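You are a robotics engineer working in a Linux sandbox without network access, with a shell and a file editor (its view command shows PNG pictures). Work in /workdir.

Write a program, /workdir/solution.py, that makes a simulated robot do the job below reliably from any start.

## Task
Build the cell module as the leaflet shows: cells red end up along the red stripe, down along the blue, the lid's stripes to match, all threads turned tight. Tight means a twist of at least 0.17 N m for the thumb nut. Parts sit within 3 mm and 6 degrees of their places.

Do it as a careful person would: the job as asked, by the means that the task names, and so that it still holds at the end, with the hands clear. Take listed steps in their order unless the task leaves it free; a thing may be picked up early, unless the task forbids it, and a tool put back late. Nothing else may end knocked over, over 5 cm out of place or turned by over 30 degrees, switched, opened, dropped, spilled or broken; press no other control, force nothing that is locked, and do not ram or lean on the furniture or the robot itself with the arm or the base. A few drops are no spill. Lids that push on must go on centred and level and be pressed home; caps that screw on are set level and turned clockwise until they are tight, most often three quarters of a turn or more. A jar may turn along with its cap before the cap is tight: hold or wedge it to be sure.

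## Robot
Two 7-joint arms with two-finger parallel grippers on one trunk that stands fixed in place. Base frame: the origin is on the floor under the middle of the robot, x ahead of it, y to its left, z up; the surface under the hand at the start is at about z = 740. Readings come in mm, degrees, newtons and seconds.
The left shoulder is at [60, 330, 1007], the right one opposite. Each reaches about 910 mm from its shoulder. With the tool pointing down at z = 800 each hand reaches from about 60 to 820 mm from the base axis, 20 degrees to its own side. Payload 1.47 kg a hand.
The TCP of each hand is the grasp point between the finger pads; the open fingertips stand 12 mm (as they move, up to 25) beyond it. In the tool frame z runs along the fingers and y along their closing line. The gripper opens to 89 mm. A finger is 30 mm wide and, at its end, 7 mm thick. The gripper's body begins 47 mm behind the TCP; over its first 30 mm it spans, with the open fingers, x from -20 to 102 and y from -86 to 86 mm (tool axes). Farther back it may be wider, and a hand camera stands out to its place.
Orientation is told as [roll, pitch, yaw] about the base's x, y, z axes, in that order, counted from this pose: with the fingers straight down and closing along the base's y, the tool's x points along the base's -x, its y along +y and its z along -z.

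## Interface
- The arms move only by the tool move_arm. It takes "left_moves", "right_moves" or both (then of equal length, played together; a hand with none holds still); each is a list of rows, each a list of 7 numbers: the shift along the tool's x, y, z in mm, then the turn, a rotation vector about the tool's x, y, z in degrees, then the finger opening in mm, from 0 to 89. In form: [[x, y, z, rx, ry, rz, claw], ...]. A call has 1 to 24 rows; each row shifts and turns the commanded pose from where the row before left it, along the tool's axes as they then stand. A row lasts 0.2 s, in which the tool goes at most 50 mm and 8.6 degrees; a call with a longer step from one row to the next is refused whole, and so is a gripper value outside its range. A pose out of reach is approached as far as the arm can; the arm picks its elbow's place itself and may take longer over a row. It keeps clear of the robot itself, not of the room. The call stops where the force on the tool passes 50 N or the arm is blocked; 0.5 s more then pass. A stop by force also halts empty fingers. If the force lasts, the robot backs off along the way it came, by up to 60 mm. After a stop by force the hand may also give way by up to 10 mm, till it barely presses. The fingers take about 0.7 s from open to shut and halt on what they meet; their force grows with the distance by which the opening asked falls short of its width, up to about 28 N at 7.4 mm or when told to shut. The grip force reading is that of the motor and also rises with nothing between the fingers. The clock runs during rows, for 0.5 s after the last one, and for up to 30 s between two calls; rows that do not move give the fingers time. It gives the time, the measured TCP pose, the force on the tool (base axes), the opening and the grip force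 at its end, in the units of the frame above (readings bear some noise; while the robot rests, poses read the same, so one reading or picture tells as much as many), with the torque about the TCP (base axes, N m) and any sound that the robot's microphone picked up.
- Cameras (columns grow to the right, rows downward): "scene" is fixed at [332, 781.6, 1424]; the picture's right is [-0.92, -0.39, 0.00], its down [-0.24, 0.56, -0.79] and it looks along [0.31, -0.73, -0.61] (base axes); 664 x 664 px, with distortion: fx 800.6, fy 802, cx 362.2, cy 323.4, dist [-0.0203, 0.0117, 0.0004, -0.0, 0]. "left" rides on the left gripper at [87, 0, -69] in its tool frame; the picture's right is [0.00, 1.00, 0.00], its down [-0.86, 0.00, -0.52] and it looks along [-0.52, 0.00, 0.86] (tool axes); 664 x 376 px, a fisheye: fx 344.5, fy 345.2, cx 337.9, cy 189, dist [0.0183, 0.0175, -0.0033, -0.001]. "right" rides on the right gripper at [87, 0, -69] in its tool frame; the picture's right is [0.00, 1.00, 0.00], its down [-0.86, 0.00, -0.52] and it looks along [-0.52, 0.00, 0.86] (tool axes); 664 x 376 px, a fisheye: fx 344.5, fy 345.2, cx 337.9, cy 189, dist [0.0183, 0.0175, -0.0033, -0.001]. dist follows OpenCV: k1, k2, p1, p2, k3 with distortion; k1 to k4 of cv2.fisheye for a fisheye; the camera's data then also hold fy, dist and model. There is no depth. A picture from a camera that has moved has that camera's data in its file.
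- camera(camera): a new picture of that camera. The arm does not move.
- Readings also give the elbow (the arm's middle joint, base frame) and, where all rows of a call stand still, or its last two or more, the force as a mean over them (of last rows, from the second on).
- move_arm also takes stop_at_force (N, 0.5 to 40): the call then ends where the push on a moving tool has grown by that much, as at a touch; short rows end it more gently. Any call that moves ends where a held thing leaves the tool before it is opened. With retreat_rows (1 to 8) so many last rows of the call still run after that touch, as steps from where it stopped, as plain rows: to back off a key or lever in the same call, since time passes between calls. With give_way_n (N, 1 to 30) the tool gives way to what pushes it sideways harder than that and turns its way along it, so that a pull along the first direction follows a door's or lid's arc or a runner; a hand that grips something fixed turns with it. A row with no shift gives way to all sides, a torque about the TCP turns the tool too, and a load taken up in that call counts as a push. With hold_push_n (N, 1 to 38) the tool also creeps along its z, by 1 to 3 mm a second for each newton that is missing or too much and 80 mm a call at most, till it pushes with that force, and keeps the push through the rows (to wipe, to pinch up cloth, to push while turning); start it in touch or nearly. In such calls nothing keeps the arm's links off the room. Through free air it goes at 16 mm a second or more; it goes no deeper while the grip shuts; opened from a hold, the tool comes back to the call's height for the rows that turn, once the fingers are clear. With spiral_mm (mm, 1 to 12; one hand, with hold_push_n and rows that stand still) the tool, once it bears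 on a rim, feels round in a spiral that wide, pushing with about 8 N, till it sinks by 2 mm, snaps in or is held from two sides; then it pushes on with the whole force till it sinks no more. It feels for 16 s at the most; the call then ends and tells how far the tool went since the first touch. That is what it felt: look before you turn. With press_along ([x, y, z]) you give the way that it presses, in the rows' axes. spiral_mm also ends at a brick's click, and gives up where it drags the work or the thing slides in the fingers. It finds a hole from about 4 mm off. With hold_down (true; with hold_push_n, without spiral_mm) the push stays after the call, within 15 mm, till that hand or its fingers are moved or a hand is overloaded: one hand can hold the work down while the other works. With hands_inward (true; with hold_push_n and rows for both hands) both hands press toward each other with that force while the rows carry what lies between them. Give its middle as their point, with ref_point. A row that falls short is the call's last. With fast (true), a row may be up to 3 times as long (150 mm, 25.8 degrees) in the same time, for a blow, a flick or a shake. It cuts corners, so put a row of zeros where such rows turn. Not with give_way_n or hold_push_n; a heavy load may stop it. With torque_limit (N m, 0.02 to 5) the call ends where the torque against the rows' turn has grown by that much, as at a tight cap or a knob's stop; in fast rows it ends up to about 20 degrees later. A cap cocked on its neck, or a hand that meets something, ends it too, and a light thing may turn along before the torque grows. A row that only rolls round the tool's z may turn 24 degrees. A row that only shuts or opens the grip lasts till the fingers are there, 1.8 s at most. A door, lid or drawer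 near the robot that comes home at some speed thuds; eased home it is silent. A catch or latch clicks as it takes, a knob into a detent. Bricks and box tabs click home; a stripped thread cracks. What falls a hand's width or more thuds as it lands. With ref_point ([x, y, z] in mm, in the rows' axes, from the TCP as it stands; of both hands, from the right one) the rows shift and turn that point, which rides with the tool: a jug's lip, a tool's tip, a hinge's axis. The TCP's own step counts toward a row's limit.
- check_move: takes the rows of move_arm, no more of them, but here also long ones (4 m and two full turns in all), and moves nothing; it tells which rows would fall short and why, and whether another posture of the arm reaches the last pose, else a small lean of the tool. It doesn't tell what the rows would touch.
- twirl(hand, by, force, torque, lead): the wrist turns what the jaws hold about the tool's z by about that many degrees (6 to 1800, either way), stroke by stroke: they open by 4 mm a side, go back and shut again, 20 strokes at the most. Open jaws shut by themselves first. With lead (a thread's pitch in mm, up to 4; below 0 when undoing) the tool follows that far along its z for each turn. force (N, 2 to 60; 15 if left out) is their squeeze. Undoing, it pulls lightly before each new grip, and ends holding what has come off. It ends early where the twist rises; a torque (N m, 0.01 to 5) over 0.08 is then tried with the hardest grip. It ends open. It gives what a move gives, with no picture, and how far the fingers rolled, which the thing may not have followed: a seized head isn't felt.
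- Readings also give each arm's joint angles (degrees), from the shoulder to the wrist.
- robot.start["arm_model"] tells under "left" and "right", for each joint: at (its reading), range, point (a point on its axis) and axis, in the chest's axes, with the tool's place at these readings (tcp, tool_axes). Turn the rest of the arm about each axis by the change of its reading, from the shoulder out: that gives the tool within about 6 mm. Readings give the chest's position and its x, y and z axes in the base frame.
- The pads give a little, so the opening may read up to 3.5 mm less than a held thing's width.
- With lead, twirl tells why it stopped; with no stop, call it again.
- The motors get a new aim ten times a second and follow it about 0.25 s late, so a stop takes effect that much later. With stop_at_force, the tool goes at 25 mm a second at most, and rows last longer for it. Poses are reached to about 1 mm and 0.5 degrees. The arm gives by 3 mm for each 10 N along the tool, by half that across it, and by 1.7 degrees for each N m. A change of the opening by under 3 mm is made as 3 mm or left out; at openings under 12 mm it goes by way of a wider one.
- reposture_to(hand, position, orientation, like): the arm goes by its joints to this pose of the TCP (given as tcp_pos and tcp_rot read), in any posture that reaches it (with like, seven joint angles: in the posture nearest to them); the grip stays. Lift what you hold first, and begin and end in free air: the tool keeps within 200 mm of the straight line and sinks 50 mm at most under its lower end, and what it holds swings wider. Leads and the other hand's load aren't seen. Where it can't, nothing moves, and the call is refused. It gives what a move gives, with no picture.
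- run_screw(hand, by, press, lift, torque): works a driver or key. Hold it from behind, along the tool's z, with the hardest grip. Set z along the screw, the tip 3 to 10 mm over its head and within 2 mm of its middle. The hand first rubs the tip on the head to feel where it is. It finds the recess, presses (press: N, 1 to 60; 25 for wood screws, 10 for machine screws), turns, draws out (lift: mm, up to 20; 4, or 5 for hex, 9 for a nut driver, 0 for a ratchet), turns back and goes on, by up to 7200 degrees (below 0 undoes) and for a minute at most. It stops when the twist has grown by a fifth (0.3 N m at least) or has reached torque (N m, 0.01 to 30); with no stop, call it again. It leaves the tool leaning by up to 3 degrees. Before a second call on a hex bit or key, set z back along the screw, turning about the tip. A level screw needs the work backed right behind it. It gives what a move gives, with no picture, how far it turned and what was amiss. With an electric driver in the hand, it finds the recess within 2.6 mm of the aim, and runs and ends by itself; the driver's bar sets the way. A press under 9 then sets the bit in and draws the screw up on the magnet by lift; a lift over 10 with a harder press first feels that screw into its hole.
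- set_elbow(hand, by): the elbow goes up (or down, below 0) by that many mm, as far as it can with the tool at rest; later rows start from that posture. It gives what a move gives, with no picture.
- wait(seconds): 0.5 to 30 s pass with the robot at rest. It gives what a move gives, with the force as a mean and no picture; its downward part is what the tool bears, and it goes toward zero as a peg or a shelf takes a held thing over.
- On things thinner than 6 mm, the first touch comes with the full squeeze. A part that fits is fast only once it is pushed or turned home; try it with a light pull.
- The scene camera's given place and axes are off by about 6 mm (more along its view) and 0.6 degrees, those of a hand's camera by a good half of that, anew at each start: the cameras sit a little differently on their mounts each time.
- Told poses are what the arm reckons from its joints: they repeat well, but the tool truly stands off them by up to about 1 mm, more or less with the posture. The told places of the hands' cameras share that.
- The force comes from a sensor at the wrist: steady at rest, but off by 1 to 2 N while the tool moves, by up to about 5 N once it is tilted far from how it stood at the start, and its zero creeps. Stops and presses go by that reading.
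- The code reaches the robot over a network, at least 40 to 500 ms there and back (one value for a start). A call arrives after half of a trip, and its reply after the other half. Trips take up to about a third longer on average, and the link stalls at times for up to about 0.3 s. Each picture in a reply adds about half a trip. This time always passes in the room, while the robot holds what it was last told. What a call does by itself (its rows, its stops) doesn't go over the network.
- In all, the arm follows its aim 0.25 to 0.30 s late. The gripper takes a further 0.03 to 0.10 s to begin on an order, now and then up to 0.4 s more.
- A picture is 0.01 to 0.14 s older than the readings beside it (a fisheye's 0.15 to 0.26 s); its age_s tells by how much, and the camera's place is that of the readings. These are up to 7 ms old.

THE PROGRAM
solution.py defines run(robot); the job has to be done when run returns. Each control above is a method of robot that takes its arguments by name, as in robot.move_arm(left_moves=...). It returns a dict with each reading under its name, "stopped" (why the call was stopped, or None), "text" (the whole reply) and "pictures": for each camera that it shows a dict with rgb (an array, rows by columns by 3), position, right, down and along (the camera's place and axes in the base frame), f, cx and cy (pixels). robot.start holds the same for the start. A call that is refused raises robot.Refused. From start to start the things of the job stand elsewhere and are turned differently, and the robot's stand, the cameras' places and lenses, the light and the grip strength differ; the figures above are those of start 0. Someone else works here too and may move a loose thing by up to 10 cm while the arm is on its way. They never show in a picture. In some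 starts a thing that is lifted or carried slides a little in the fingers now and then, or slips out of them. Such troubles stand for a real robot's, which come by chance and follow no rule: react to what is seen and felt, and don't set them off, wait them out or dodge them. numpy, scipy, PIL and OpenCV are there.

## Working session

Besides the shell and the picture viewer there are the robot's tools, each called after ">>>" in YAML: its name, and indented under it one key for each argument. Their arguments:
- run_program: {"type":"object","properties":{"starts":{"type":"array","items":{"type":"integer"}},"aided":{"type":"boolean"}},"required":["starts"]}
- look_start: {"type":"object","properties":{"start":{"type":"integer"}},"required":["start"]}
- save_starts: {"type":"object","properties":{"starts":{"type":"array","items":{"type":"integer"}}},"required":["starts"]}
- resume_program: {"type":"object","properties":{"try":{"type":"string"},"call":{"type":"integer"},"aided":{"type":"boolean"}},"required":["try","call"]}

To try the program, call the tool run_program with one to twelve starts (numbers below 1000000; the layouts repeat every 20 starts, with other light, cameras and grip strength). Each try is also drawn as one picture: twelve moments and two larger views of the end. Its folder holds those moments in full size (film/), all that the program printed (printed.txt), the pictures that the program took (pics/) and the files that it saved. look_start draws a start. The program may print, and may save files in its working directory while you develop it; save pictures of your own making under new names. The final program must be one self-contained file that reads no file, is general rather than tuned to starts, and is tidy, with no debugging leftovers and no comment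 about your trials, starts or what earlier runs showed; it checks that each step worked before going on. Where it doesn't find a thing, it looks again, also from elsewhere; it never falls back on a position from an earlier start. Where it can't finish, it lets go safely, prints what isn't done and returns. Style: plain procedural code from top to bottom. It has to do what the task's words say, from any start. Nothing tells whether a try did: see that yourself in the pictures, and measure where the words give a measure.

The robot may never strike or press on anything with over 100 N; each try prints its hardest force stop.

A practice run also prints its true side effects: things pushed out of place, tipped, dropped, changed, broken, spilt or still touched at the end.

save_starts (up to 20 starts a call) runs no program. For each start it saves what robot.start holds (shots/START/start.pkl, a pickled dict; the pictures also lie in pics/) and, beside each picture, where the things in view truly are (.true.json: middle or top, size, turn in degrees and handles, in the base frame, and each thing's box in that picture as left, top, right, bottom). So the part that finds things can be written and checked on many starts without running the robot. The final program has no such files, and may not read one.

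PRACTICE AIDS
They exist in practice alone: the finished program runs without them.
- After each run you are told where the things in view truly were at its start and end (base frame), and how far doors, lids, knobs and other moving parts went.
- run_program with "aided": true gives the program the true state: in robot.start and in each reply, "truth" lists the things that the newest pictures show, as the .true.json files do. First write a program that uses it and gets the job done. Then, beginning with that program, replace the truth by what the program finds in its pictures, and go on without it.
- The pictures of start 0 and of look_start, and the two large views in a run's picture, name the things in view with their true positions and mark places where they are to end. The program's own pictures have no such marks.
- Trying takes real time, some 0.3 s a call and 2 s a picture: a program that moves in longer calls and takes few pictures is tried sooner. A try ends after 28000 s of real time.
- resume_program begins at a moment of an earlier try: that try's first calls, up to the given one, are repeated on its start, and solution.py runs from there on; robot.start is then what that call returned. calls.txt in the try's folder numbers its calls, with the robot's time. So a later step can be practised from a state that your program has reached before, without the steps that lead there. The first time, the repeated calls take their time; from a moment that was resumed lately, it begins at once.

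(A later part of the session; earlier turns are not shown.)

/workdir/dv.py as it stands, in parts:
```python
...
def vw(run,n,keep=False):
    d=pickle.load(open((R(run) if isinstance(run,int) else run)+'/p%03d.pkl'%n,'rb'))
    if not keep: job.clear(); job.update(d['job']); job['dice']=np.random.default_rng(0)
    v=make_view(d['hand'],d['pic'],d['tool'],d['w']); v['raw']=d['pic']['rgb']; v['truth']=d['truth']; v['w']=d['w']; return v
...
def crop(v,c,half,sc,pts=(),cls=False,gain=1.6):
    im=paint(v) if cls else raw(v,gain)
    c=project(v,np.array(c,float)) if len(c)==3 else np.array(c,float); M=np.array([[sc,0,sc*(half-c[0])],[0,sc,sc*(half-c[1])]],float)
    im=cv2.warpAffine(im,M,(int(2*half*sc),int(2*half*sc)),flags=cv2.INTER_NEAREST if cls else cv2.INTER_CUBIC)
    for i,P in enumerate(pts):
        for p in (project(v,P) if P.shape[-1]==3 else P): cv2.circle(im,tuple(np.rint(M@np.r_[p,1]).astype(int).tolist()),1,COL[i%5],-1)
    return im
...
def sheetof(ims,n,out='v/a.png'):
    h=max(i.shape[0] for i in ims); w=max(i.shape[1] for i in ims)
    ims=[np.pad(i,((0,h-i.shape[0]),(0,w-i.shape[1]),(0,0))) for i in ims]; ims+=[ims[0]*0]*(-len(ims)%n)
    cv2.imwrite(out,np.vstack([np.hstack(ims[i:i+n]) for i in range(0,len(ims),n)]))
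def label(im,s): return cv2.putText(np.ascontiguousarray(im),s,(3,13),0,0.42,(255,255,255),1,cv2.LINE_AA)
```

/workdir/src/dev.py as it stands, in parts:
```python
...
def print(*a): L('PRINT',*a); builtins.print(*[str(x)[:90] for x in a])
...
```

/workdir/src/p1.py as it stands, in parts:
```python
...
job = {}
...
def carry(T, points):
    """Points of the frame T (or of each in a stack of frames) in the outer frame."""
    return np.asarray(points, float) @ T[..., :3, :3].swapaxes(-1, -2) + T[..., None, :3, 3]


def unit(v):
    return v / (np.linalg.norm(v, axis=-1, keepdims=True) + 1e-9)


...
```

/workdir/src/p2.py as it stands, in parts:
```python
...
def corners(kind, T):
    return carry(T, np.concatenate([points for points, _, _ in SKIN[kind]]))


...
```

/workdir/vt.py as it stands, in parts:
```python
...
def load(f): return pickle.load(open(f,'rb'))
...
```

```bash
cd /workdir && sed -n '/#70 TAKE/,/#92 SEARCH/p' runs/013_start144/log.txt | cut -c1-170;  sed -n '/#458 TAKE/,/#475 SEARCH/p' runs/013_start144/log.txt | cut -c1-170; sed -n '/#233 TAKE/,$p' runs/013_start152/log.txt | cut -c1-170; grep MOUNT runs/013*/log.txt
```

```text
  163 #70 TAKE grey cell  left [542.2 273.8 743. ] tilt 0 cost 14 (18.4, 31, 24)
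  171 #71     move l 24  [564.8 206.7 919.5] yaw -154 tilt 0.4 w 69.9 F [ 0.3 -0.1 -0.1] j3 -20  
  174 #72     move l 10  [543.1 276.3 919.7] yaw -90 tilt 0.3 w 69.9 F [ 0.9  0.1 -0.2] j3 -27  
  174 #73   look p21 {'grey cell': '3', 'red cell': '4', 'lid': '1', 'nut': '2'}
  174 #73   shows p21 grey cell [542.8 269.5 743. ] 1.00
  174 #73   measure p21 grey cell [543.3 270.3 743.   -0.    0.    0. ] [40] err [ 0.3 -0.7 -2.5] tilt 180
  177 #74     move l 4  [543.2 273.6 867.4] yaw -90 tilt 0.4 w 31.3 F [0.6 0.2 0. ] j3 -26  
  181 #75     move l 4 {'stop_a': 4} [543.4 273.7 814. ] yaw -90 tilt 0.1 w 31.3 F [ 0.3  0.  -0.1] j3 -24  
  181 #76   measure p22 grey cell [543.3 272.4 747.3   0.    0.    0. ] [40, 27] err [0.3 1.4 1.8] tilt 180
  181 #76   shows p22 grey cell [543.3 272.4 747.3] 1.00
  183 #77     move l 3  [543.5 275.5 817.8] yaw -90 tilt 0.1 w 31.3 F [0.3 0.1 0.2] j3 -25  
  185 #78     move l 3  [543.5 275.5 817.8] yaw -90 tilt 0.1 w 18.5 F [0.  0.1 0.1] j3 -25  
  187 #79     move l 5  [543.7 275.8 919.6] yaw -90 tilt 0.1 w 18.1 F [ 0.6  0.3 -0.8] j3 -26  
  190 #80     move l 9  [626.5  23.  917.8] yaw -91 tilt 0.2 w 18.1 F [ 0.6  0.1 -0.6] j3 -19  
  190 #81   measure p23 frame [600.9  31.7 739.9   0.   -0.   -0.6] [155] 
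  192 #82     move l 3  [627.5  22.9 918.5] yaw -91 tilt 0.1 w 18.1 F [ 0.2  0.2 -0.7] j3 -19  
  196 #83     move l 4 {'stop_a': 5} [627.8  23.2 845.6] yaw -90 tilt 0.2 w 18.1 F [0.6 0.3 0.3] j3 -18 the force on the tool changed by a 
  196 #83 PRINT setback: stopped in row 3 (left hand): the force on the tool changed by as much as was asked; the commanded pose now lies on the row's line, as far along 
  196 #83 RECOVER
  198 #84     move l 1 {'stop_a': 15} [627.4  23.4 875.5] yaw -90 tilt 0.2 w 18.1 F [ 0.3  0.1 -0.6] j3 -18  
  200 #85     move l 4  [628.3  23.1 928. ] yaw -90 tilt 0.2 w 18.1 F [ 0.4  0.2 -0.9] j3 -18  
  200 #85 PUT [ 360.  -100.   739.9] part tilt 0
  203 #86     move l 10  [358.8 -96.4 918.8] yaw -75 tilt 0.1 w 18.1 F [ 0.3  0.4 -0.8] j3 -14  
  204 #87     move l 3  [359.6 -97.2 880.5] yaw -75 tilt 0.1 w 18.1 F [ 0.4  0.  -0.6] j3 -14  
  208 #88     move l 4 {'stop_a': 4} [358.7 -97.1 830. ] yaw -75 tilt 0.1 w 18.1 F [ 0.3  0.3 -0.4] j3 -13  
  209 #89     move l 1 {'stop_a': 1.5} [358.8 -97.5 825. ] yaw -75 tilt 0.1 w 18.1 F [0.6 0.6 0.5] j3 -13 the force on the tool changed by a 
  209 #89   LETGO short 14.6
  211 #90     move l 3  [358.8 -97.5 825. ] yaw -75 tilt 0.2 w 23.9 F [0.7 0.5 0. ] j3 -13  
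  213 #91     move l 1 {'stop_a': 6} [358.9 -97.  855.1] yaw -75 tilt 0.1 w 23.9 F [ 0.4  0.2 -0.2] j3 -13  
  215 #92     move l 4  [358.5 -98.1 933.1] yaw -75 tilt 0.2 w 60.1 F [ 0.3  0.2 -0.1] j3 -13  
  215 #92 SEARCH grey cell 1 [ 360.  -100.   739.9]
 1172 #458 TAKE nut  right [489.5 -18.8 740. ] tilt 0 cost 16 (24, 40, 32)
 1179 #459     move r 24  [489.4 -18.1 885.5] yaw -23 tilt 0.1 w 70.3 F [-0.6  0.2  0.4] j3 13  
 1181 #460     move r 5  [489.5 -19.  874.8] yaw -0 tilt 0.2 w 70.3 F [0.  0.5 0.6] j3 16  
 1181 #461   look p106 {'nut': '1'}
 1181 #461   shows p106 nut [491.  -16.5 740. ] 1.00
 1181 #461   measure p106 nut [490.  -16.9 740.   -0.    0.   -0. ] [22] err [ 1.   0.1 -5.5] tilt 90
 1183 #462     move r 4  [489.4 -16.4 813. ] yaw -0 tilt 0.2 w 40.3 F [-0.5  0.3  0.5] j3 16  
 1186 #463     move r 4 {'stop_a': 4} [490.  -17.3 767.3] yaw -0 tilt 0.4 w 40.3 F [-0.7  0.6  0.5] j3 15  
 1186 #464   measure p107 nut [489.2 -17.9 742.5   0.   -0.    0. ] [15, 20] err [ 0.2 -0.9 -3. ] tilt 90
 1186 #464   shows p107 nut [489.2 -17.9 742.5] 0.75
 1189 #465     move r 3  [490.1 -16.9 770.4] yaw -0 tilt 0.3 w 40.3 F [-0.5  0.7  0.3] j3 14  
 1190 #466     move r 3  [488.6 -18.8 769.9] yaw -0 tilt 0.1 w 40.3 F [-0.3  0.4  0.4] j3 15  
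 1192 #467     move r 3  [488.7 -18.7 770.1] yaw -0 tilt 0.1 w 25.6 F [-0.3  0.3  0.5] j3 15  
 1194 #468     move r 5  [488.5 -18.4 875.9] yaw -0 tilt 0.1 w 24.8 F [-0.5  0.7 -0.2] j3 18  
 1196 #469     move r 6  [598.4  90.2 898.2] yaw -0 tilt 0.2 w 24.8 F [-0.6  0.6  0.1] j3 14  
 1198 #470     move r 3  [599.7  90.4 897.2] yaw -1 tilt 0.1 w 24.8 F [-0.4  0.9  0. ] j3 14  
 1200 #471     move r 3 {'stop_a': 5} [598.7  90.1 873.1] yaw -1 tilt 0.1 w 24.8 F [-0.5  0.4  0.1] j3 14  
 1202 #472     move r 1 {'stop_a': 8} [599.4  90.5 862.4] yaw -1 tilt 0.4 w 13.2 F [-0.3  1.3  1. ] j3 14 the force on the tool changed by a 
 1202 #472 PRINT setback: the nut did not go into its place
 1202 #472 RECOVER
 1204 #473     move r 3  [599.4  90.1 862.1] yaw -1 tilt 0.1 w 20.8 F [-0.4  0.9  0.2] j3 14  
 1206 #474     move r 1 {'stop_a': 15} [599.   90.2 888.9] yaw -1 tilt 0.1 w 20.8 F [-0.4  0.7  0.2] j3 14  
 1207 #475     move r 3  [599.2  90.3 887.1] yaw -1 tilt 0.1 w 20.8 F [-0.5  0.4  0.3] j3 14  
 1207 #475 SEARCH nut 1 [599.4  90.1 862.1]
  439 #233 TAKE nut  right [ 419.3 -268.   740. ] tilt 0 cost 11 (24, 40, 32)
  442 #234     move r 9  [ 418.7 -268.   876.1] yaw 75 tilt 0.3 w 70.5 F [-0.4  0.5 -0.2] j3 -10  
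  442 #235   look p52 {'nut': '2'}
  442 #235   shows p52 nut [ 421.2 -267.   740. ] 1.00
  442 #235   measure p52 nut [ 420.4 -267.9  740.     0.    -0.    -0. ] [42] err [0.4 2.1 0.5] tilt 0
  444 #236     move r 4  [ 420.8 -267.9  812.6] yaw 75 tilt 0.2 w 39.3 F [-0.2  0.6  0.1] j3 -10  
  447 #237     move r 4 {'stop_a': 4} [ 420.5 -268.3  768.4] yaw 75 tilt 0.4 w 39.6 F [-0.3  0.5 -0.2] j3 -9  
  447 #238   measure p53 nut [ 420.1 -268.7  742.4   -0.     0.     0. ] [42, 39] err [0.1 1.3 2.9] tilt 0
  447 #238   shows p53 nut [ 420.1 -268.7  742.4] 1.00
  449 #239     move r 3  [ 419.9 -268.8  769.5] yaw 75 tilt 0.3 w 39.6 F [-0.2  0.3 -0.4] j3 -9  
  450 #240     move r 3  [ 420.8 -268.3  770.2] yaw 75 tilt 0.3 w 39.6 F [-0.5  0.4 -0.3] j3 -9  
  452 #241     move r 3  [ 420.7 -268.2  770.1] yaw 75 tilt 0.3 w 24.1 F [-0.1  0.6 -0.3] j3 -9  
  453 #242     move r 5  [ 420.3 -268.5  876. ] yaw 75 tilt 0.2 w 24.1 F [-0.5  0.7 -0.4] j3 -9  
  456 #243     move r 10  [599.9  -5.5 897.8] yaw 75 tilt 0.0 w 24.1 F [-0.7  0.4 -0.6] j3 1  
  457 #244     move r 3  [599.9  -5.5 899.3] yaw 75 tilt 0.0 w 24.1 F [-0.4  0.2 -0.8] j3 1  
  459 #245     move r 3 {'stop_a': 5} [599.1  -4.6 874.1] yaw 75 tilt 0.0 w 24.1 F [-0.6  0.5 -0.5] j3 1  
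  460 #246     move r 3  [599.8  -5.9 873.3] yaw 75 tilt 0.5 w 24.1 F [-0.5  0.4 -0.5] j3 1  
  462 #247     move r 3  [599.7  -5.3 874.3] yaw 75 tilt 0.0 w 24.1 F [-0.4  0.5 -0.7] j3 1  
  464 #248     move r 1 {'stop_a': 8} [600.   -5.8 852.6] yaw 75 tilt 0.1 w 24.1 F [-0.1  0.7 -1.5] j3 0 the force on the tool changed by a 
  464 #248   LETGO short 0.8
  465 #249     move r 3  [600.3  -5.8 853.4] yaw 75 tilt 0.1 w 32.4 F [-0.5  0.4  0. ] j3 0  
  467 #250     move r 1 {'stop_a': 6} [599.3  -5.6 882.5] yaw 75 tilt 0.1 w 32.4 F [-0.4  0.7 -0.2] j3 0  
  468 #251     move r 3  [600.1  -5.1 900.1] yaw 75 tilt 0.1 w 60.5 F [-0.2  0.9 -0.1] j3 0  
  468 #252   look p54 {'nut': '1'}
  468 #252   shows p54 nut [599.4  -6.  824.1] 1.00
  470 #253     move r 4  [599.3  -6.4 877.6] yaw 60 tilt 0.1 w 40.4 F [-0.3  0.6 -0.2] j3 -2  
  470 #254   measure p55 nut [599.8  -5.2 824.1  -0.    0.   -0.1] [28] err [-0.2  2.8  0.6] tilt 0
  470 #254   shows p55 nut [599.8  -5.2 821.1] 1.00
  472 #255     move r 3 {'stop_a': 4} [599.4  -5.2 853.2] yaw 60 tilt 0.1 w 40.4 F [-0.6  0.6 -0.2] j3 -3  
  542 #256     twir r 0 {'by': 1800} [598.7  -7.8 850.5] yaw 49 tilt 0.8 w 36.0 F [-0.3  0.8 -0.3] j3 -17  1090.0
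  543 #257     move r 3  [599.8  -4.9 850.6] yaw 49 tilt 0.4 w 35.6 F [-0.3  0.5  0. ] j3 -16  
  626 #258     twir r 0 {'by': 1800} [599.8  -8.4 848.2] yaw 163 tilt 0.9 w 36.4 F [-0.3  0.8 -0.4] j3 2 the twist at the wrist rose to the 1014.0
  628 #259     move r 1 {'stop_a': 6} [599.5  -8.6 883.1] yaw 163 tilt 0.9 w 36.4 F [-0.5  0.5 -0.4] j3 3  
  628 #259 TAKE nut  right [ 597.5 -228.   740. ] tilt 0 cost 12 (24, 40, 32)
  632 #260     move r 17  [ 598.2 -228.   875.7] yaw 45 tilt 0.1 w 70.5 F [-0.4  0.7 -0.3] j3 -22  
  632 #261   look p56 {'nut': '1'}
  632 #261   shows p56 nut [ 596.  -226.5  740. ] 1.00
  632 #261   measure p56 nut [ 596.  -227.4  740.     0.    -0.    -0. ] [39] err [-0.   2.6  0.5] tilt 0
  634 #262     move r 4  [ 595.6 -227.6  812.5] yaw 45 tilt 0.3 w 40.4 F [-0.6  0.4 -0.5] j3 -20  
  637 #263     move r 4 {'stop_a': 4} [ 596.3 -227.4  768. ] yaw 45 tilt 0.2 w 40.4 F [-0.7  0.8 -0.1] j3 -18  
  637 #264   measure p57 nut [ 595.5 -228.   742.     0.     0.     0. ] [40, 42] err [-0.5  2.   2.5] tilt 0
  637 #264   shows p57 nut [ 595.5 -228.   742. ] 1.00
  639 #265     move r 3  [ 595.9 -227.5  769.5] yaw 45 tilt 0.2 w 40.4 F [-0.5  0.6 -0.2] j3 -18  
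  640 #266     move r 3  [ 595.2 -228.   770.2] yaw 45 tilt 0.5 w 40.4 F [-0.4  0.7  0. ] j3 -19  
  642 #267     move r 3  [ 595.3 -227.9  770.3] yaw 45 tilt 0.5 w 23.7 F [-0.2  1.   0. ] j3 -19  
  643 #268     move r 5  [ 594.9 -227.7  875.7] yaw 45 tilt 0.4 w 23.7 F [-0.2  0.4 -0.6] j3 -22  
  645 #269     move r 5  [ 599.6 -128.7  899.9] yaw 60 tilt 0.5 w 23.7 F [-0.4  0.7 -0.6] j3 -17  
  646 #270     move r 3  [ 598.8 -128.   899.1] yaw 60 tilt 0.3 w 23.7 F [-0.5  0.6 -0.6] j3 -17  
  648 #271     move r 3 {'stop_a': 5} [ 598.9 -128.   874.5] yaw 60 tilt 0.5 w 23.7 F [-0.4  0.6 -0.7] j3 -17  
  650 #272     move r 1 {'stop_a': 8} [ 599.9 -128.1  862.6] yaw 60 tilt 0.3 w 23.1 F [-0.2  0.5 -0.6] j3 -17 the force on the tool changed by a 
  667 #273     move r 4 {'spiral': 4} [ 600.7 -128.   848.1] yaw 60 tilt 0.4 w 23.1 F [-2.7  0.   1.4] j3 -16 it sank and bears again, or is hel 
  667 #273   LETGO short -4.3
  668 #274     move r 3  [ 602.1 -128.2  848.1] yaw 60 tilt 0.4 w 32.8 F [-0.5  0.9 -0.1] j3 -16  
  670 #275     move r 1 {'stop_a': 6} [ 600.5 -128.   878.9] yaw 60 tilt 0.4 w 32.8 F [-0.7  0.5 -0.3] j3 -17  
  672 #276     move r 3  [ 601.3 -127.9  894.4] yaw 60 tilt 0.4 w 59.5 F [-0.3  0.7 -0.1] j3 -17  
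  672 #277   look p58 {'board': '1'}
  672 #277   shows p58 nut [ 599.2 -128.   824.1] 1.00
  673 #278     move r 3  [ 598.  -128.   878.1] yaw 60 tilt 0.2 w 39.6 F [-0.4  0.6 -0.3] j3 -17  
  673 #279   measure p59 nut [ 599.4 -127.8  824.1   -0.     0.    -0.1] [30] err [-0.6  2.2  0.6] tilt 0
  673 #279   shows p59 nut [ 599.4 -127.8  821.1] 1.00
  676 #280     move r 3 {'stop_a': 4} [ 599.7 -127.2  853.4] yaw 60 tilt 0.2 w 39.6 F [-0.3  0.8 -0.1] j3 -16  
  677 #281     move r 3  [ 599.7 -127.9  853.4] yaw 60 tilt 0.5 w 39.6 F [-0.4  0.7  0.1] j3 -16  
  678 #282     move r 3  [ 599.9 -127.8  853.4] yaw 60 tilt 0.2 w 39.6 F [-0.2  0.7  0.1] j3 -16  
  756 #283     twir r 0 {'by': 1800} [ 600.  -130.1  851.3] yaw 58 tilt 0.8 w 36.0 F [-0.1  0.3  0. ] j3 -23 it turns too hard, or the strokes  1056.0
  757 #284     move r 3  [ 599.8 -128.   851.2] yaw 58 tilt 0.2 w 35.6 F [-0.4  0.4  0. ] j3 -23  
  796 #285     twir r 0 {'by': 1800} [ 600.1 -129.7  850.7] yaw 101 tilt 0.5 w 36.0 F [-0.3  0.5  0.3] j3 -13 the twist at the wrist rose to the 378.0
  798 #286     move r 3  [ 598.9 -128.1  850.9] yaw 101 tilt 0.2 w 36.0 F [-0.4  0.6 -0.1] j3 -12  
  799 #287     move r 3  [ 600.  -127.6  850.9] yaw 101 tilt 0.4 w 36.0 F [-0.2  0.3  0.3] j3 -13  
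  826 #288     twir r 0 {'by': 1800} [ 599.8 -129.8  850.2] yaw 180 tilt 0.4 w 36.0 F [-0.1  0.4  0. ] j3 -3 the twist at the wrist rose to the 161.0
  828 #289     move r 1 {'stop_a': 6} [ 599.8 -129.8  885.5] yaw 180 tilt 0.4 w 36.0 F [-0.1  0.3  0.2] j3 -3  
  832 #290     move r 14  [ 360.1 -450.5 1040. ] yaw 90 tilt 0.1 w 88.8 F [-0.3  0.3  0. ] j3 -17  
  832 #290 PRINT the cell module is built
runs/013_start121/log.txt:   40 #19 MOUNT [ 1.7  0.8 -1.1 -0.1 -0.1  0.3] [699.6 -18.2 740.1   0.    0.   -0.3] 993
runs/013_start121/log.txt:   73 #31 MOUNT [ 0.6  0.3 -1.4 -0.3  0.1  0.3] [701.1 -20.2 738.7   0.    0.   -0.1] 879
runs/013_start133/log.txt:   39 #19 MOUNT [-1.   0.1 -3.6 -0.1 -0.   0.2] [648.9  32.3 739.4   0.    0.   -0. ] 973
runs/013_start133/log.txt:   70 #31 MOUNT [ 1.   1.5 -2.6  0.3  0.1 -0.1] [650.6  30.6 739.2   0.    0.   -0.1] 919
runs/013_start144/log.txt:   44 #19 MOUNT [-3.5  3.2  1.6  0.1  0.3  0.2] [599.2  29.9 740.2   0.    0.   -0.3] 1014
runs/013_start144/log.txt:   80 #31 MOUNT [-3.3 -0.   3.7  0.1 -0.2  0.2] [600.6  31.8 739.9   0.    0.   -0.4] 916
runs/013_start152/log.txt:   37 #19 MOUNT [-1.8  5.4 -0.3  0.3  0.2 -0.1] [599.5 -67.6 741.1   0.    0.   -0. ] 1058
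runs/013_start152/log.txt:   68 #31 MOUNT [ 1.8  2.3 -0.8  0.2 -0.1 -0.1] [601.  -70.1 739.7   0.    0.   -0. ] 919
runs/013_start157/log.txt:   36 #19 MOUNT [-4.   0.9  0.4  0.1  0.7  0.6] [649.9  30.6 738.    0.    0.   -0.4] 1005
runs/013_start157/log.txt:   68 #31 MOUNT [ 0.8  1.9 -5.4  0.2 -0.2 -0.1] [651.3  28.9 739.6   0.    0.    0.4] 931
runs/013_start158/log.txt:   36 #19 MOUNT [-1.8  0.8  0.2  0.1  0.1  0.2] [549.  -70.2 741.1   0.    0.   -0.1] 1056
runs/013_start158/log.txt:   67 #31 MOUNT [ 1.2  1.4 -5.9  0.1  0.2 -0.2] [550.3 -69.  739.2   0.    0.    0. ] 926
```

```bash
cd /workdir && grep -h "spiral" -B2 -A1 runs/01[23]*/log.txt | cut -c1-160; grep -h "measure.* board" runs/01[23]*/log.txt | cut -c1-160
```

```text
  979 #398     move l 3  [650.  139.1 872.5] yaw 0 tilt 0.2 w 24.0 F [-0.5  0.9 -0.5] j3 33  
  980 #399     move l 1 {'stop_a': 8} [650.2 138.7 861. ] yaw 0 tilt 0.5 w 24.0 F [-0.5  0.8  0.2] j3 33 the force on the tool changed by a 
  986 #400     move l 4 {'spiral': 4} [651.  141.2 850.9] yaw -0 tilt 0.3 w 24.0 F [-0.1 -0.2  0.4] j3 32 it sank and bears again, or is hel 
  986 #400   LETGO short 0.8
--
  113 #48     move r 3  [699.5 -19.3 838.3] yaw -90 tilt 10.7 w 5.9 F [ 0.1 -0.2 -0.5] j3 8  
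  115 #49     move r 2 {'stop_a': 8} [699.8 -19.9 825.2] yaw -90 tilt 10.7 w 5.9 F [0.5 0.4 1. ] j3 8 the force on the tool changed by a 
  121 #50     move r 4 {'spiral': 4} [700.1 -21.3 799.6] yaw -90 tilt 10.2 w 5.9 F [-0.8 -0.5  0.9] j3 8 it sank and bears again, or is hel 
  121 #50   LETGO short 0.7
--
  482 #214     move r 3  [726.1 -15.6 847.5] yaw -90 tilt 25.3 w 18.3 F [ 0.3 -0.1 -0.4] j3 23  
  484 #215     move r 1 {'stop_a': 8} [727.2 -15.6 834.3] yaw -90 tilt 25.3 w 18.0 F [-0.1  0.1 -0.5] j3 23 the force on the tool changed by a 
  502 #216     move r 4 {'spiral': 4} [727.2 -15.7 819.8] yaw -90 tilt 25.1 w 18.0 F [-0.4 -3.4  8.7] j3 23  
  502 #216   LETGO short -2.4
--
  542 #235     move l 4 {'stop_a': 5} [728.2 -23.8 845.4] yaw 90 tilt 29.8 w 18.3 F [-2.1  0.9 -0.1] j3 16  
  544 #236     move l 1 {'stop_a': 8} [728.9 -23.8 831.2] yaw 90 tilt 29.7 w 18.3 F [-2.7  1.2 -0.3] j3 16 the force on the tool changed by a 
  547 #237     move l 4 {'spiral': 4} [729.4 -23.7 818.7] yaw 90 tilt 29.8 w 18.3 F [-2.8  1.2  0.4] j3 16 it sank and bears again, or is hel 
  547 #237   LETGO short -1.8
--
  702 #316     move l 3  [673.5  -9.3 843. ] yaw 90 tilt 5.1 w 18.3 F [-0.4  0.4 -0.2] j3 28  
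  704 #317     move l 1 {'stop_a': 8} [674.3  -9.8 831.3] yaw 90 tilt 5.2 w 18.3 F [-0.7  0.6  0.1] j3 27 the force on the tool changed by a 
  722 #318     move l 4 {'spiral': 4} [674.1  -5.6 817.8] yaw 89 tilt 4.8 w 18.0 F [-4.   1.6  9.5] j3 26  
  722 #318   LETGO short -0.1
--
  787 #354     move l 3  [674.9 -51.2 843.8] yaw 90 tilt 15.2 w 18.3 F [-1.4  0.9 -0.1] j3 27  
  789 #355     move l 1 {'stop_a': 8} [674.2 -52.  834. ] yaw 90 tilt 15.3 w 18.3 F [-1.7  0.8 -0.1] j3 27 the force on the tool changed by a 
  807 #356     move l 4 {'spiral': 4} [674.9 -49.2 820.9] yaw 89 tilt 15.2 w 18.3 F [-5.6  2.8  9.4] j3 27  
  807 #356   LETGO short 1.7
--
  846 #375     move r 3  [699.4 -18.9 878.6] yaw 90 tilt 5.1 w 16.1 F [ 0.5  0.2 -1.2] j3 -13  
  848 #376     move r 1 {'stop_a': 8} [700.4 -17.7 867.5] yaw 90 tilt 5.1 w 16.1 F [ 0.9  0.1 -0.3] j3 -13 the force on the tool changed by a 
  866 #377     move r 4 {'spiral': 4} [697.5 -21.2 846. ] yaw 90 tilt 5.4 w 16.1 F [ 8.3 -2.1  6.4] j3 -13  
  866 #377   LETGO short 0.6
--
  895 #393     move r 3 {'stop_a': 5} [697.6  42.  874.6] yaw -150 tilt 10.0 w 23.9 F [ 0.9 -0.4 -0.5] j3 6  
  897 #394     move r 1 {'stop_a': 8} [698.2  41.8 862. ] yaw -150 tilt 10.1 w 23.6 F [ 0.7 -0.8 -0.5] j3 6 the force on the tool changed by a 
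  900 #395     move r 4 {'spiral': 4} [697.9  41.3 853.2] yaw -150 tilt 10.6 w 23.6 F [ 0.9 -1.   0.2] j3 5 it sank and bears again, or is hel 
  900 #395   LETGO short 0.5
--
 1092 #424     move r 3  [698.3 -79.7 874.8] yaw -135 tilt 4.9 w 23.9 F [ 0.9 -0.3 -0.8] j3 1  
 1094 #425     move r 1 {'stop_a': 8} [698.9 -80.5 861.1] yaw -135 tilt 4.8 w 23.6 F [ 0.8 -0.3 -1.2] j3 1 the force on the tool changed by a 
 1101 #426     move r 4 {'spiral': 4} [697.7 -81.7 852.2] yaw -135 tilt 5.8 w 23.6 F [ 2.6 -1.1  0. ] j3 2 it sank and bears again, or is hel 
 1101 #426   LETGO short -0.3
--
  103 #46     move r 4 {'stop_a': 5} [599.7 -67.9 837.5] yaw -90 tilt 0.3 w 6.0 F [ 0.   0.1 -0.7] j3 9  
  104 #47     move r 2 {'stop_a': 8} [599.8 -67.5 825.7] yaw -90 tilt 0.4 w 6.0 F [ 0.  -0.1  0.5] j3 9 the force on the tool changed by a 
  110 #48     move r 4 {'spiral': 4} [600.8 -72.9 814.2] yaw -91 tilt 5.0 w 6.0 F [-0.4  0.1 -0.4] j3 11 it sank and bears again, or is hel 
  110 #48   LETGO short 15.9
--
  393 #206     move l 4 {'stop_a': 5} [573.9 -36.2 844.6] yaw -90 tilt 9.9 w 17.9 F [ 0.5  0.1 -0.7] j3 -0  
  395 #207     move l 1 {'stop_a': 8} [574.2 -35.5 832.8] yaw -90 tilt 10.0 w 17.9 F [ 0.1  0.5 -1.4] j3 -1 the force on the tool changed by a 
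  398 #208     move l 4 {'spiral': 4} [574.5 -36.3 821.7] yaw -90 tilt 10.1 w 17.9 F [0.  0.5 0.2] j3 -1 it sank and bears again, or is hel 
  398 #208   LETGO short 1.9
--
  648 #271     move r 3 {'stop_a': 5} [ 598.9 -128.   874.5] yaw 60 tilt 0.5 w 23.7 F [-0.4  0.6 -0.7] j3 -17  
  650 #272     move r 1 {'stop_a': 8} [ 599.9 -128.1  862.6] yaw 60 tilt 0.3 w 23.1 F [-0.2  0.5 -0.6] j3 -17 the force on the tool changed by a 
  667 #273     move r 4 {'spiral': 4} [ 600.7 -128.   848.1] yaw 60 tilt 0.4 w 23.1 F [-2.7  0.   1.4] j3 -16 it sank and bears again, or is hel 
  667 #273   LETGO short -4.3
--
  141 #68     move l 3  [680.   -5.3 842.8] yaw -165 tilt 5.0 w 18.0 F [ 0.  -0.2 -0.2] j3 22  
  143 #69     move l 1 {'stop_a': 8} [680.   -5.4 833.1] yaw -165 tilt 5.0 w 18.0 F [-0.4  0.3 -0.1] j3 22 the force on the tool changed by a 
  146 #70     move l 4 {'spiral': 4} [680.3  -5.3 820.5] yaw -165 tilt 4.6 w 18.0 F [-0.1 -0.1  0.7] j3 21 it sank and bears again, or is hel 
  146 #70   LETGO short 2.2
--
  348 #184     move l 3  [623.5  42.2 843.1] yaw -90 tilt 4.7 w 18.4 F [ 0.3 -0.4 -0.2] j3 4  
  349 #185     move l 1 {'stop_a': 8} [623.9  42.8 831.8] yaw -90 tilt 5.0 w 18.4 F [ 0.  -0.5 -0.9] j3 3 the force on the tool changed by a 
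  367 #186     move l 4 {'spiral': 4} [622.7  42.2 818.6] yaw -89 tilt 5.2 w 18.0 F [1.9 3.4 7.2] j3 2  
  367 #186   LETGO short 0.3
--
  439 #224     move r 3  [650.3  29.9 876.9] yaw -91 tilt 4.8 w 16.0 F [ 0.6  0.2 -0.5] j3 16  
  440 #225     move r 1 {'stop_a': 8} [650.9  29.9 864.5] yaw -90 tilt 5.4 w 16.0 F [-0.2 -0.1  0.8] j3 16 the force on the tool changed by a 
  459 #226     move r 4 {'spiral': 4} [648.7  28.3 844.4] yaw -90 tilt 5.3 w 16.0 F [ 2.4 -0.3  7.9] j3 16  
  459 #226   LETGO short 1.3
--
  490 #243     move r 3 {'stop_a': 5} [649.7 -29.5 870.3] yaw 74 tilt 0.1 w 23.9 F [0.8 0.4 0.2] j3 -3  
  492 #244     move r 1 {'stop_a': 8} [649.9 -29.5 858.8] yaw 74 tilt 0.2 w 23.6 F [0.7 0.2 0.2] j3 -3 the force on the tool changed by a 
  494 #245     move r 4 {'spiral': 4} [649.7 -30.4 849.6] yaw 74 tilt 0.1 w 23.6 F [1.1 0.1 0.3] j3 -3 it sank and bears again, or is hel 
  494 #245   LETGO short 1.5
   82 #33   measure p13 board [ 551.5 -126.6  743.1    0.     0.    26. ] [65] err [ 0.5 -1.6 -1.9] tilt 0
   88 #36   measure p14 board [ 550.9 -125.3  746.8   -0.     0.    25.9] [69, 44] err [-0.1 -0.3  1.8] tilt 0
   81 #35   measure p13 board [ 516.3 -210.2  743.1    0.    -0.    21.8] [66] err [-1.7  0.8 -1.9] tilt 0
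   86 #38   measure p14 board [ 516.9 -211.3  746.6    0.     0.    21.8] [66, 56] err [-1.1 -0.3  1.6] tilt 0
   91 #36   measure p13 board [ 551.7 -180.9  743.1    0.     0.    -3.8] [67] err [-0.3  0.1 -1.9] tilt 0
   98 #39   measure p14 board [ 551.8 -179.7  745.8    0.     0.    -3.9] [64, 61] err [-0.2  1.3  0.8] tilt 0
   84 #35   measure p13 board [ 611.8 -172.4  743.     0.     0.    23.7] [72] err [-2.2  2.6 -2. ] tilt 0
   90 #38   measure p14 board [ 612.4 -174.1  745.8    0.     0.    23.8] [60, 56] err [-1.6  0.9  0.8] tilt 0
   93 #34   measure p13 board [ 558.4 -130.7  743.    -0.    -0.   171. ] [67] err [ 1.4  3.3 -2. ] tilt 0
   99 #37   measure p14 board [ 557.7 -132.3  746.     0.    -0.   171.1] [44, 47] err [0.7 1.7 1. ] tilt 0
   84 #35   measure p13 board [ 526.6 -275.4  743.1   -0.     0.   165.8] [50] err [-0.4 -0.4 -1.9] tilt 0
   89 #38   measure p14 board [ 527.  -273.5  747.9    0.     0.   166.1] [69, 56] err [0.  1.5 2.9] tilt 0
   81 #35   measure p13 board [ 569.1 -186.6  743.1   -0.    -0.   171.5] [72] err [ 0.1  1.4 -1.9] tilt 0
   87 #38   measure p14 board [ 568.9 -187.3  744.5    0.    -0.   171.6] [69, 62] err [-0.1  0.7 -0.5] tilt 0
   78 #35   measure p13 board [ 459.1 -222.6  743.1   -0.     0.    18.6] [47] err [-1.9  1.4 -1.9] tilt 0
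   83 #38   measure p14 board [ 459.9 -224.4  747.9    0.     0.    18.8] [66, 59] err [-1.1 -0.4  2.9] tilt 0
```

```bash
cd /workdir && cat > b1.py <<'EOF'
from dv import *
NAME={'board':'protection board','lid':'contact lid','nut':'thumb nut'}
MID={'board':21,'lid':11.5,'nut':6.5}
for r in sorted(glob.glob('runs/01[23]_*')):
    for f in sorted(glob.glob(r+'/p*.pkl')):
        d=pickle.load(open(f,'rb')); s=d['job'].get('step')
        if not s or 'held' not in s: continue
        k=s['thing']['kind']; T=d['tool']@s['held']; c=carry(T,[[0,0,MID.get(k,32.5)]])[0]
        tt=[t for t in d['truth'] or [] if t['name']==NAME.get(k,'battery cell')]
        if not tt: continue
        t=min(tt,key=lambda t:np.linalg.norm(c-t['centre']))
        fr=[t for t in d['truth'] if t['name']=='cell frame']
        fo=d['job']['frame'][d['hand']][:3,3]-(np.array(fr[0]['centre'])-[0,0,48] if fr else np.nan)
        e=np.array(t['centre'])-c+fo
        if np.linalg.norm(e)<25: print(r[5:],f[-7:-4],k,d['hand'][0],'true-assumed (tool x,y; z)',np.r_[e[:2]@unit(d['tool'][:2,0]),e[:2]@d['tool'][:2,1],e[2]],'tilt',t['tilt'],'w',d['w'],'lean %.0f'%np.degrees(np.arcsin(s['grip'][2,0])))
EOF
python3 b1.py; for k in board "grey cell" "red cell" lid nut; do echo $k; grep -h "measure p[0-9]* $k" runs/01[23]*/log.txt | grep -o "\] \[[0-9, ]*\] err" | tr -d ']err' | tr '\n' ' '; echo; done
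```

```text
012_start120 015 board l true-assumed (tool x,y; z) [-0.5  0.1 -2.4] tilt 1 w 6.0 lean 0
012_start120 019 grey cell l true-assumed (tool x,y; z) [-0.2  0.5 -0.5] tilt 179 w 18.4 lean 0
012_start120 023 grey cell l true-assumed (tool x,y; z) [-0.2 -0.2 -2.1] tilt 179 w 18.4 lean 0
012_start120 027 grey cell l true-assumed (tool x,y; z) [ 1.1 -0.6 -0.7] tilt 180 w 18.4 lean 0
012_start120 041 grey cell l true-assumed (tool x,y; z) [ 0.3 -0.2 -1. ] tilt 180 w 18.0 lean 0
012_start120 045 red cell l true-assumed (tool x,y; z) [-1.7  1.  -1.7] tilt 1 w 18.4 lean 0
012_start120 066 red cell l true-assumed (tool x,y; z) [ 0.1  0.4 -1.2] tilt 0 w 18.4 lean 0
012_start120 070 red cell r true-assumed (tool x,y; z) [ 0.   0.3 -1.4] tilt 0 w 18.4 lean 10
012_start120 074 red cell l true-assumed (tool x,y; z) [-0.5 -0.7 -2.2] tilt 1 w 18.4 lean 20
012_start122 015 board r true-assumed (tool x,y; z) [ 0.4  1.5 -1.2] tilt 1 w 6.0 lean 0
012_start122 040 grey cell l true-assumed (tool x,y; z) [-0.4 -0.1 -2.9] tilt 179 w 18.4 lean 5
012_start122 044 grey cell l true-assumed (tool x,y; z) [-0.4  1.  -2.8] tilt 179 w 18.4 lean 10
012_start122 048 grey cell l true-assumed (tool x,y; z) [-0.2  0.7 -0.6] tilt 180 w 18.4 lean 15
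012_start122 052 red cell l true-assumed (tool x,y; z) [-0.6 -1.1 -3.4] tilt 1 w 18.0 lean 0
012_start122 056 red cell l true-assumed (tool x,y; z) [-0.4 -0.  -2.1] tilt 1 w 18.4 lean 0
012_start122 060 red cell l true-assumed (tool x,y; z) [-0.9  0.2 -2.2] tilt 1 w 18.4 lean 5
012_start122 073 red cell r true-assumed (tool x,y; z) [-0.4  0.2 -1.1] tilt 1 w 18.4 lean 0
013_start121 015 board r true-assumed (tool x,y; z) [ 0.6 -0.4 -1.4] tilt 1 w 5.9 lean 10
013_start121 019 grey cell l true-assumed (tool x,y; z) [-0.1 -0.9 -1.7] tilt 180 w 18.0 lean 10
013_start121 062 grey cell r true-assumed (tool x,y; z) [1.5 0.6 0.2] tilt 179 w 18.3 lean 25
013_start121 066 grey cell l true-assumed (tool x,y; z) [ 1.7 -0.1  1.3] tilt 180 w 18.3 lean 30
013_start121 073 grey cell r true-assumed (tool x,y; z) [ 2.1 -2.5 -0.1] tilt 179 w 18.3 lean 20
013_start121 077 red cell l true-assumed (tool x,y; z) [ 0.3  0.8 -2.7] tilt 1 w 18.3 lean 5
013_start121 081 red cell l true-assumed (tool x,y; z) [ 0.5 -0.7 -0.2] tilt 1 w 18.3 lean 5
013_start121 085 red cell l true-assumed (tool x,y; z) [-0.1 -0.6 -1.5] tilt 1 w 18.0 lean 10
013_start121 089 red cell l true-assumed (tool x,y; z) [-0.9 -0.3 -3.2] tilt 0 w 18.3 lean 15
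013_start133 015 board r true-assumed (tool x,y; z) [-0.3  0.3 -1. ] tilt 0 w 6.0 lean 0
013_start133 019 grey cell l true-assumed (tool x,y; z) [-0.1  0.  -1.5] tilt 180 w 18.0 lean 5
013_start133 023 grey cell l true-assumed (tool x,y; z) [ 0.4  0.5 -1.2] tilt 179 w 18.0 lean 0
013_start133 027 grey cell l true-assumed (tool x,y; z) [-0.1  0.4 -1.8] tilt 179 w 18.4 lean 0
013_start133 031 grey cell l true-assumed (tool x,y; z) [-0.2 -0.9 -1.3] tilt 179 w 18.4 lean 0
013_start133 035 red cell l true-assumed (tool x,y; z) [-1.1 -0.2 -2.5] tilt 0 w 18.4 lean 0
013_start133 039 red cell l true-assumed (tool x,y; z) [ 0.4  1.2 -4.2] tilt 0 w 18.0 lean 0
013_start133 043 red cell l true-assumed (tool x,y; z) [-0.6  0.6 -2.1] tilt 1 w 18.0 lean 0
013_start133 047 red cell r true-assumed (tool x,y; z) [ 0.6 -1.  -2.4] tilt 0 w 18.4 lean 25
013_start144 015 board l true-assumed (tool x,y; z) [ 0.3 -0.3 -1. ] tilt 0 w 6.1 lean 0
013_start144 019 grey cell l true-assumed (tool x,y; z) [ 0.9  0.4 -0.8] tilt 180 w 18.1 lean 0
013_start144 023 grey cell l true-assumed (tool x,y; z) [  7.4  -0.9 -13.9] tilt 167 w 18.1 lean 0
013_start144 053 grey cell r true-assumed (tool x,y; z) [-0.4  0.5 -1. ] tilt 179 w 18.1 lean 0
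013_start144 057 grey cell l true-assumed (tool x,y; z) [ 0.4  0.2 -1. ] tilt 180 w 18.5 lean 0
013_start144 078 grey cell l true-assumed (tool x,y; z) [-0.5  0.6 -0.7] tilt 179 w 18.1 lean 0
013_start144 082 red cell l true-assumed (tool x,y; z) [-2.1  0.2 -1.9] tilt 1 w 18.5 lean 0
013_start144 086 red cell l true-assumed (tool x,y; z) [ 1.1  0.4 -0.9] tilt 1 w 18.5 lean 0
013_start144 090 red cell l true-assumed (tool x,y; z) [-0.2  0.4 -1.6] tilt 1 w 18.1 lean 0
013_start144 094 red cell l true-assumed (tool x,y; z) [ 1.5  0.6 -0.4] tilt 1 w 18.1 lean 0
013_start152 015 board r true-assumed (tool x,y; z) [ 1.1 -0.6 -1.3] tilt 1 w 6.0 lean 0
013_start152 019 grey cell l true-assumed (tool x,y; z) [-0.5  0.6 -0.7] tilt 179 w 18.5 lean 0
013_start152 023 grey cell l true-assumed (tool x,y; z) [ 0.6  1.8 -1.2] tilt 179 w 17.9 lean 0
013_start152 027 grey cell r true-assumed (tool x,y; z) [-1.5  0.3 -3.6] tilt 179 w 17.9 lean 0
013_start152 031 grey cell r true-assumed (tool x,y; z) [-0.7  0.9 -0.9] tilt 179 w 18.5 lean 5
013_start152 035 red cell r true-assumed (tool x,y; z) [-0.9 -0.4 -0.6] tilt 1 w 17.9 lean 0
013_start152 039 red cell r true-assumed (tool x,y; z) [-0.3 -0.4 -2.6] tilt 0 w 17.9 lean 0
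013_start152 043 red cell r true-assumed (tool x,y; z) [-0.3  0.1 -2.8] tilt 1 w 18.5 lean 10
013_start152 047 red cell l true-assumed (tool x,y; z) [-1.2  0.3 -2. ] tilt 1 w 17.9 lean 10
013_start157 015 board r true-assumed (tool x,y; z) [ 1.  -0.3 -1.5] tilt 0 w 5.9 lean 0
013_start157 019 grey cell l true-assumed (tool x,y; z) [ 1.4  1.2 -1.9] tilt 179 w 18.0 lean 5
013_start157 023 grey cell l true-assumed (tool x,y; z) [-0.1 -0.1 -1.8] tilt 179 w 18.4 lean 0
013_start157 027 grey cell l true-assumed (tool x,y; z) [-0.4 -0.4 -1.9] tilt 179 w 18.4 lean 5
013_start157 031 grey cell l true-assumed (tool x,y; z) [-1.3  0.9 -2.5] tilt 179 w 18.4 lean 5
013_start157 035 red cell l true-assumed (tool x,y; z) [-0.3  0.5 -2.6] tilt 1 w 18.4 lean 0
013_start157 039 red cell l true-assumed (tool x,y; z) [-1.5  0.4 -2.1] tilt 1 w 18.4 lean 0
013_start157 043 red cell l true-assumed (tool x,y; z) [-2.2  0.4 -1.6] tilt 1 w 18.4 lean 5
013_start157 047 red cell l true-assumed (tool x,y; z) [-1.9  0.7 -3.8] tilt 1 w 18.0 lean 20
013_start158 015 board r true-assumed (tool x,y; z) [-0.1  0.7 -1.3] tilt 1 w 5.9 lean 0
013_start158 019 grey cell l true-assumed (tool x,y; z) [ 0.4 -1.3 -1.6] tilt 179 w 18.2 lean 0
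013_start158 023 grey cell l true-assumed (tool x,y; z) [-0.5 -0.5 -0.8] tilt 179 w 18.5 lean 0
013_start158 027 grey cell l true-assumed (tool x,y; z) [ 0.1 -0.4 -1.1] tilt 180 w 18.2 lean 0
013_start158 031 grey cell l true-assumed (tool x,y; z) [-0.5 -1.  -0.5] tilt 180 w 18.2 lean 0
013_start158 035 red cell l true-assumed (tool x,y; z) [-1.2 -1.1 -2. ] tilt 0 w 18.5 lean 0
013_start158 039 red cell l true-assumed (tool x,y; z) [-0.7 -0.5 -1.9] tilt 1 w 18.5 lean 0
013_start158 043 red cell l true-assumed (tool x,y; z) [ 0.5 -0.2  0.1] tilt 1 w 18.5 lean 0
013_start158 047 red cell l true-assumed (tool x,y; z) [ 0.9  0.  -1.7] tilt 0 w 18.5 lean 5
board
 [65   [69, 44   [66   [66, 56   [67   [64, 61   [72   [60, 56   [67   [44, 47   [50   [69, 56   [72   [69, 62   [47   [66, 59  
grey cell
 [40   [40, 25   [32   [34, 22   [31   [33, 25   [32   [31, 24   [40   [40, 24   [40   [40, 23   [40   [40, 28   [40   [40, 23   [40   [19, 40   [23   [26, 40   [29   [26, 37   [40   [12, 40   [37   [33, 29   [40   [40, 34   [40   [40, 25   [40   [40, 26   [40   [40, 23   [39   [40, 23   [40   [40, 31   [40   [40, 27   [39   [40, 34   [39   [40, 40   [40   [38, 23   [30   [33, 26   [40   [35, 24   [40   [40, 27   [22   [25, 27   [36   [40, 25   [40   [36, 24   [37   [40, 21   [40   [32, 26   [32   [28, 36   [37   [40, 36   [34   [38, 26  
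red cell
 [48   [48, 48   [48   [48, 48   [48   [46, 48   [47   [45, 48   [48   [48, 48   [48   [48, 48   [48   [48, 48   [48   [48, 47   [48   [48, 48   [48   [48, 47   [48   [48, 48   [48   [48, 48   [48   [48, 48   [48   [48, 48   [48   [48, 48   [48   [48, 48   [48   [44, 48   [48   [45, 46   [48   [48, 46   [48   [47, 48   [48   [48, 48   [48   [48, 48   [48   [48, 48   [48   [48, 47   [47   [47, 47   [48   [48, 47   [47   [43, 48   [48   [48, 47   [48   [48, 47   [48   [48, 48   [48   [48, 48   [48   [48, 48   [48   [44, 48  
lid
 [162   [168, 101   [165   [156, 75   [168   [161, 67   [152   [144, 77   [142   [149, 94   [173   [173, 71   [147   [136, 62  
nut
 [43   [45, 42   [31   [44   [43, 41   [43   [27   [31, 38   [36   [43   [43, 34   [35   [44   [46, 41   [34   [35   [35, 43   [30   [43   [41, 36   [37   [44   [44, 41   [35   [42   [43, 38   [32   [43   [44, 41   [22   [15, 20   [42   [42, 39   [28   [39   [40, 42   [30   [46   [44, 45   [31   [39   [25, 37   [30   [43   [42, 37   [41   [41   [42, 38   [38  
```

```bash
cd /workdir && cat > b2.py <<'EOF'
from dv import *
ims=[]
for r,n in (('runs/013_start144',19),('runs/013_start144',23),('runs/013_start144',107),('runs/013_start152',16),('runs/013_start152',15),('runs/013_start144',106)):
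    v=vw(r,n); s=job.get('step'); pts=[]
    if s and 'held' in s: pts=[corners(s['thing']['kind'],v['tool']@s['held'])]
    ims.append(label(crop(v,(338,200),170,1.3,pts),'%s %d'%(r[-3:],n)))
sheetof(ims,3)
EOF
python3 b2.py; grep -n "cell side" -B3 -A12 src_v1/p3.py | head -60
```

```text
(no output)
```

View /workdir/v/a.png

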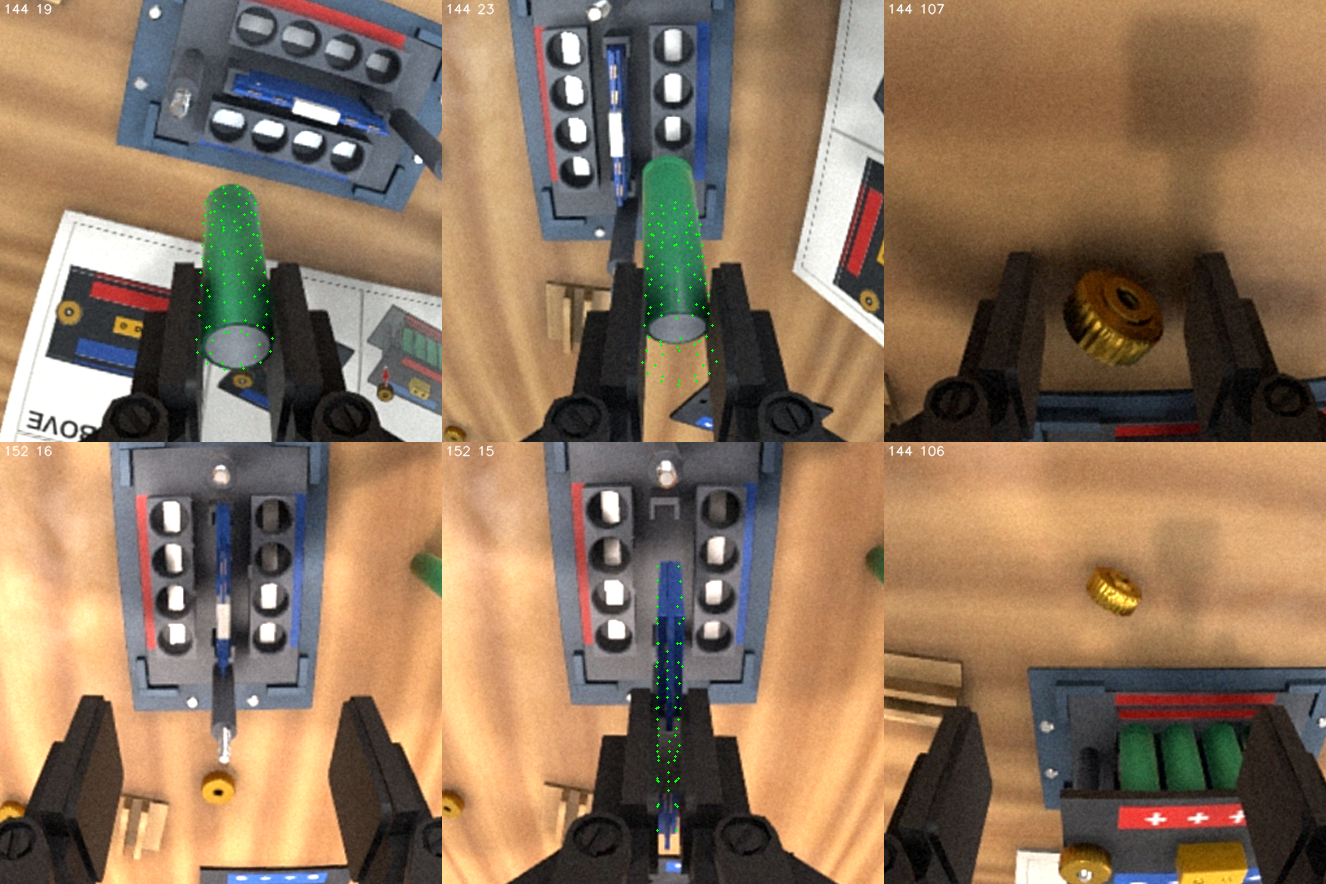

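```bash
cd /workdir && grep -n "measure p[0-9]* nut\|LOCATE" runs/013_start144/log.txt | tail -9 | cut -c1-150; cat > b2.py <<'EOF'
from dv import *
ims=[]
for r,n,c in (('runs/013_start144',107,(489,-17,752)),('runs/013_start144',104,(464,0,748)),('runs/013_start152',53,(420,-268,748)),('runs/013_start144',106,(600,-31,824)),('runs/013_start144',111,(600,-31,824)),('runs/013_start144',110,(600,-31,824))):
    v=vw(r,n)
    ims.append(label(crop(v,c,55,4,gain=2),'%s %d'%(r[-3:],n)))
sheetof(ims,3)
EOF
python3 b2.py
```

```text
497:  947 #416   measure p99 nut [ 381.2 -335.5  740.    -0.     0.     0. ] [42] err [-0.8 -0.5  0.5] tilt 0
500:  953 #419   measure p100 nut [ 381.3 -336.   741.6   -0.    -0.     0. ] [43, 38] err [-0.7 -1.   2.1] tilt 0
519:  982 #435   measure p102 nut [599.2 -31.  823.3   0.    0.   -0.5] [32] err [ 0.2  0.  -0.2] tilt 0
535: 1151 #447   measure p103 nut [463.3  -0.  740.    0.   -0.    0. ] [43] err [-0.7 -0.   0.5] tilt 0
538: 1158 #450   measure p104 nut [463.   -0.7 742.   -0.    0.    0. ] [44, 41] err [-1.  -0.7  2.5] tilt 0
556: 1181 #461   measure p106 nut [490.  -16.9 740.   -0.    0.   -0. ] [22] err [ 1.   0.1 -5.5] tilt 90
559: 1186 #464   measure p107 nut [489.2 -17.9 742.5   0.   -0.    0. ] [15, 20] err [ 0.2 -0.9 -3. ] tilt 90
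588: 1251 #493   LOCATE p115 6 nut [599.   26.6 829.8] tilt 91 yaw 178 score 0.48 err [-1.  57.6  5.8] tilt 0 0.2s
741: 1563 #639   LOCATE p177 6 nut [600.9  30.5 827.6] tilt 88 yaw -180 score 0.49 err [ 0.9 61.5  3.6] tilt 0 0.2s
```

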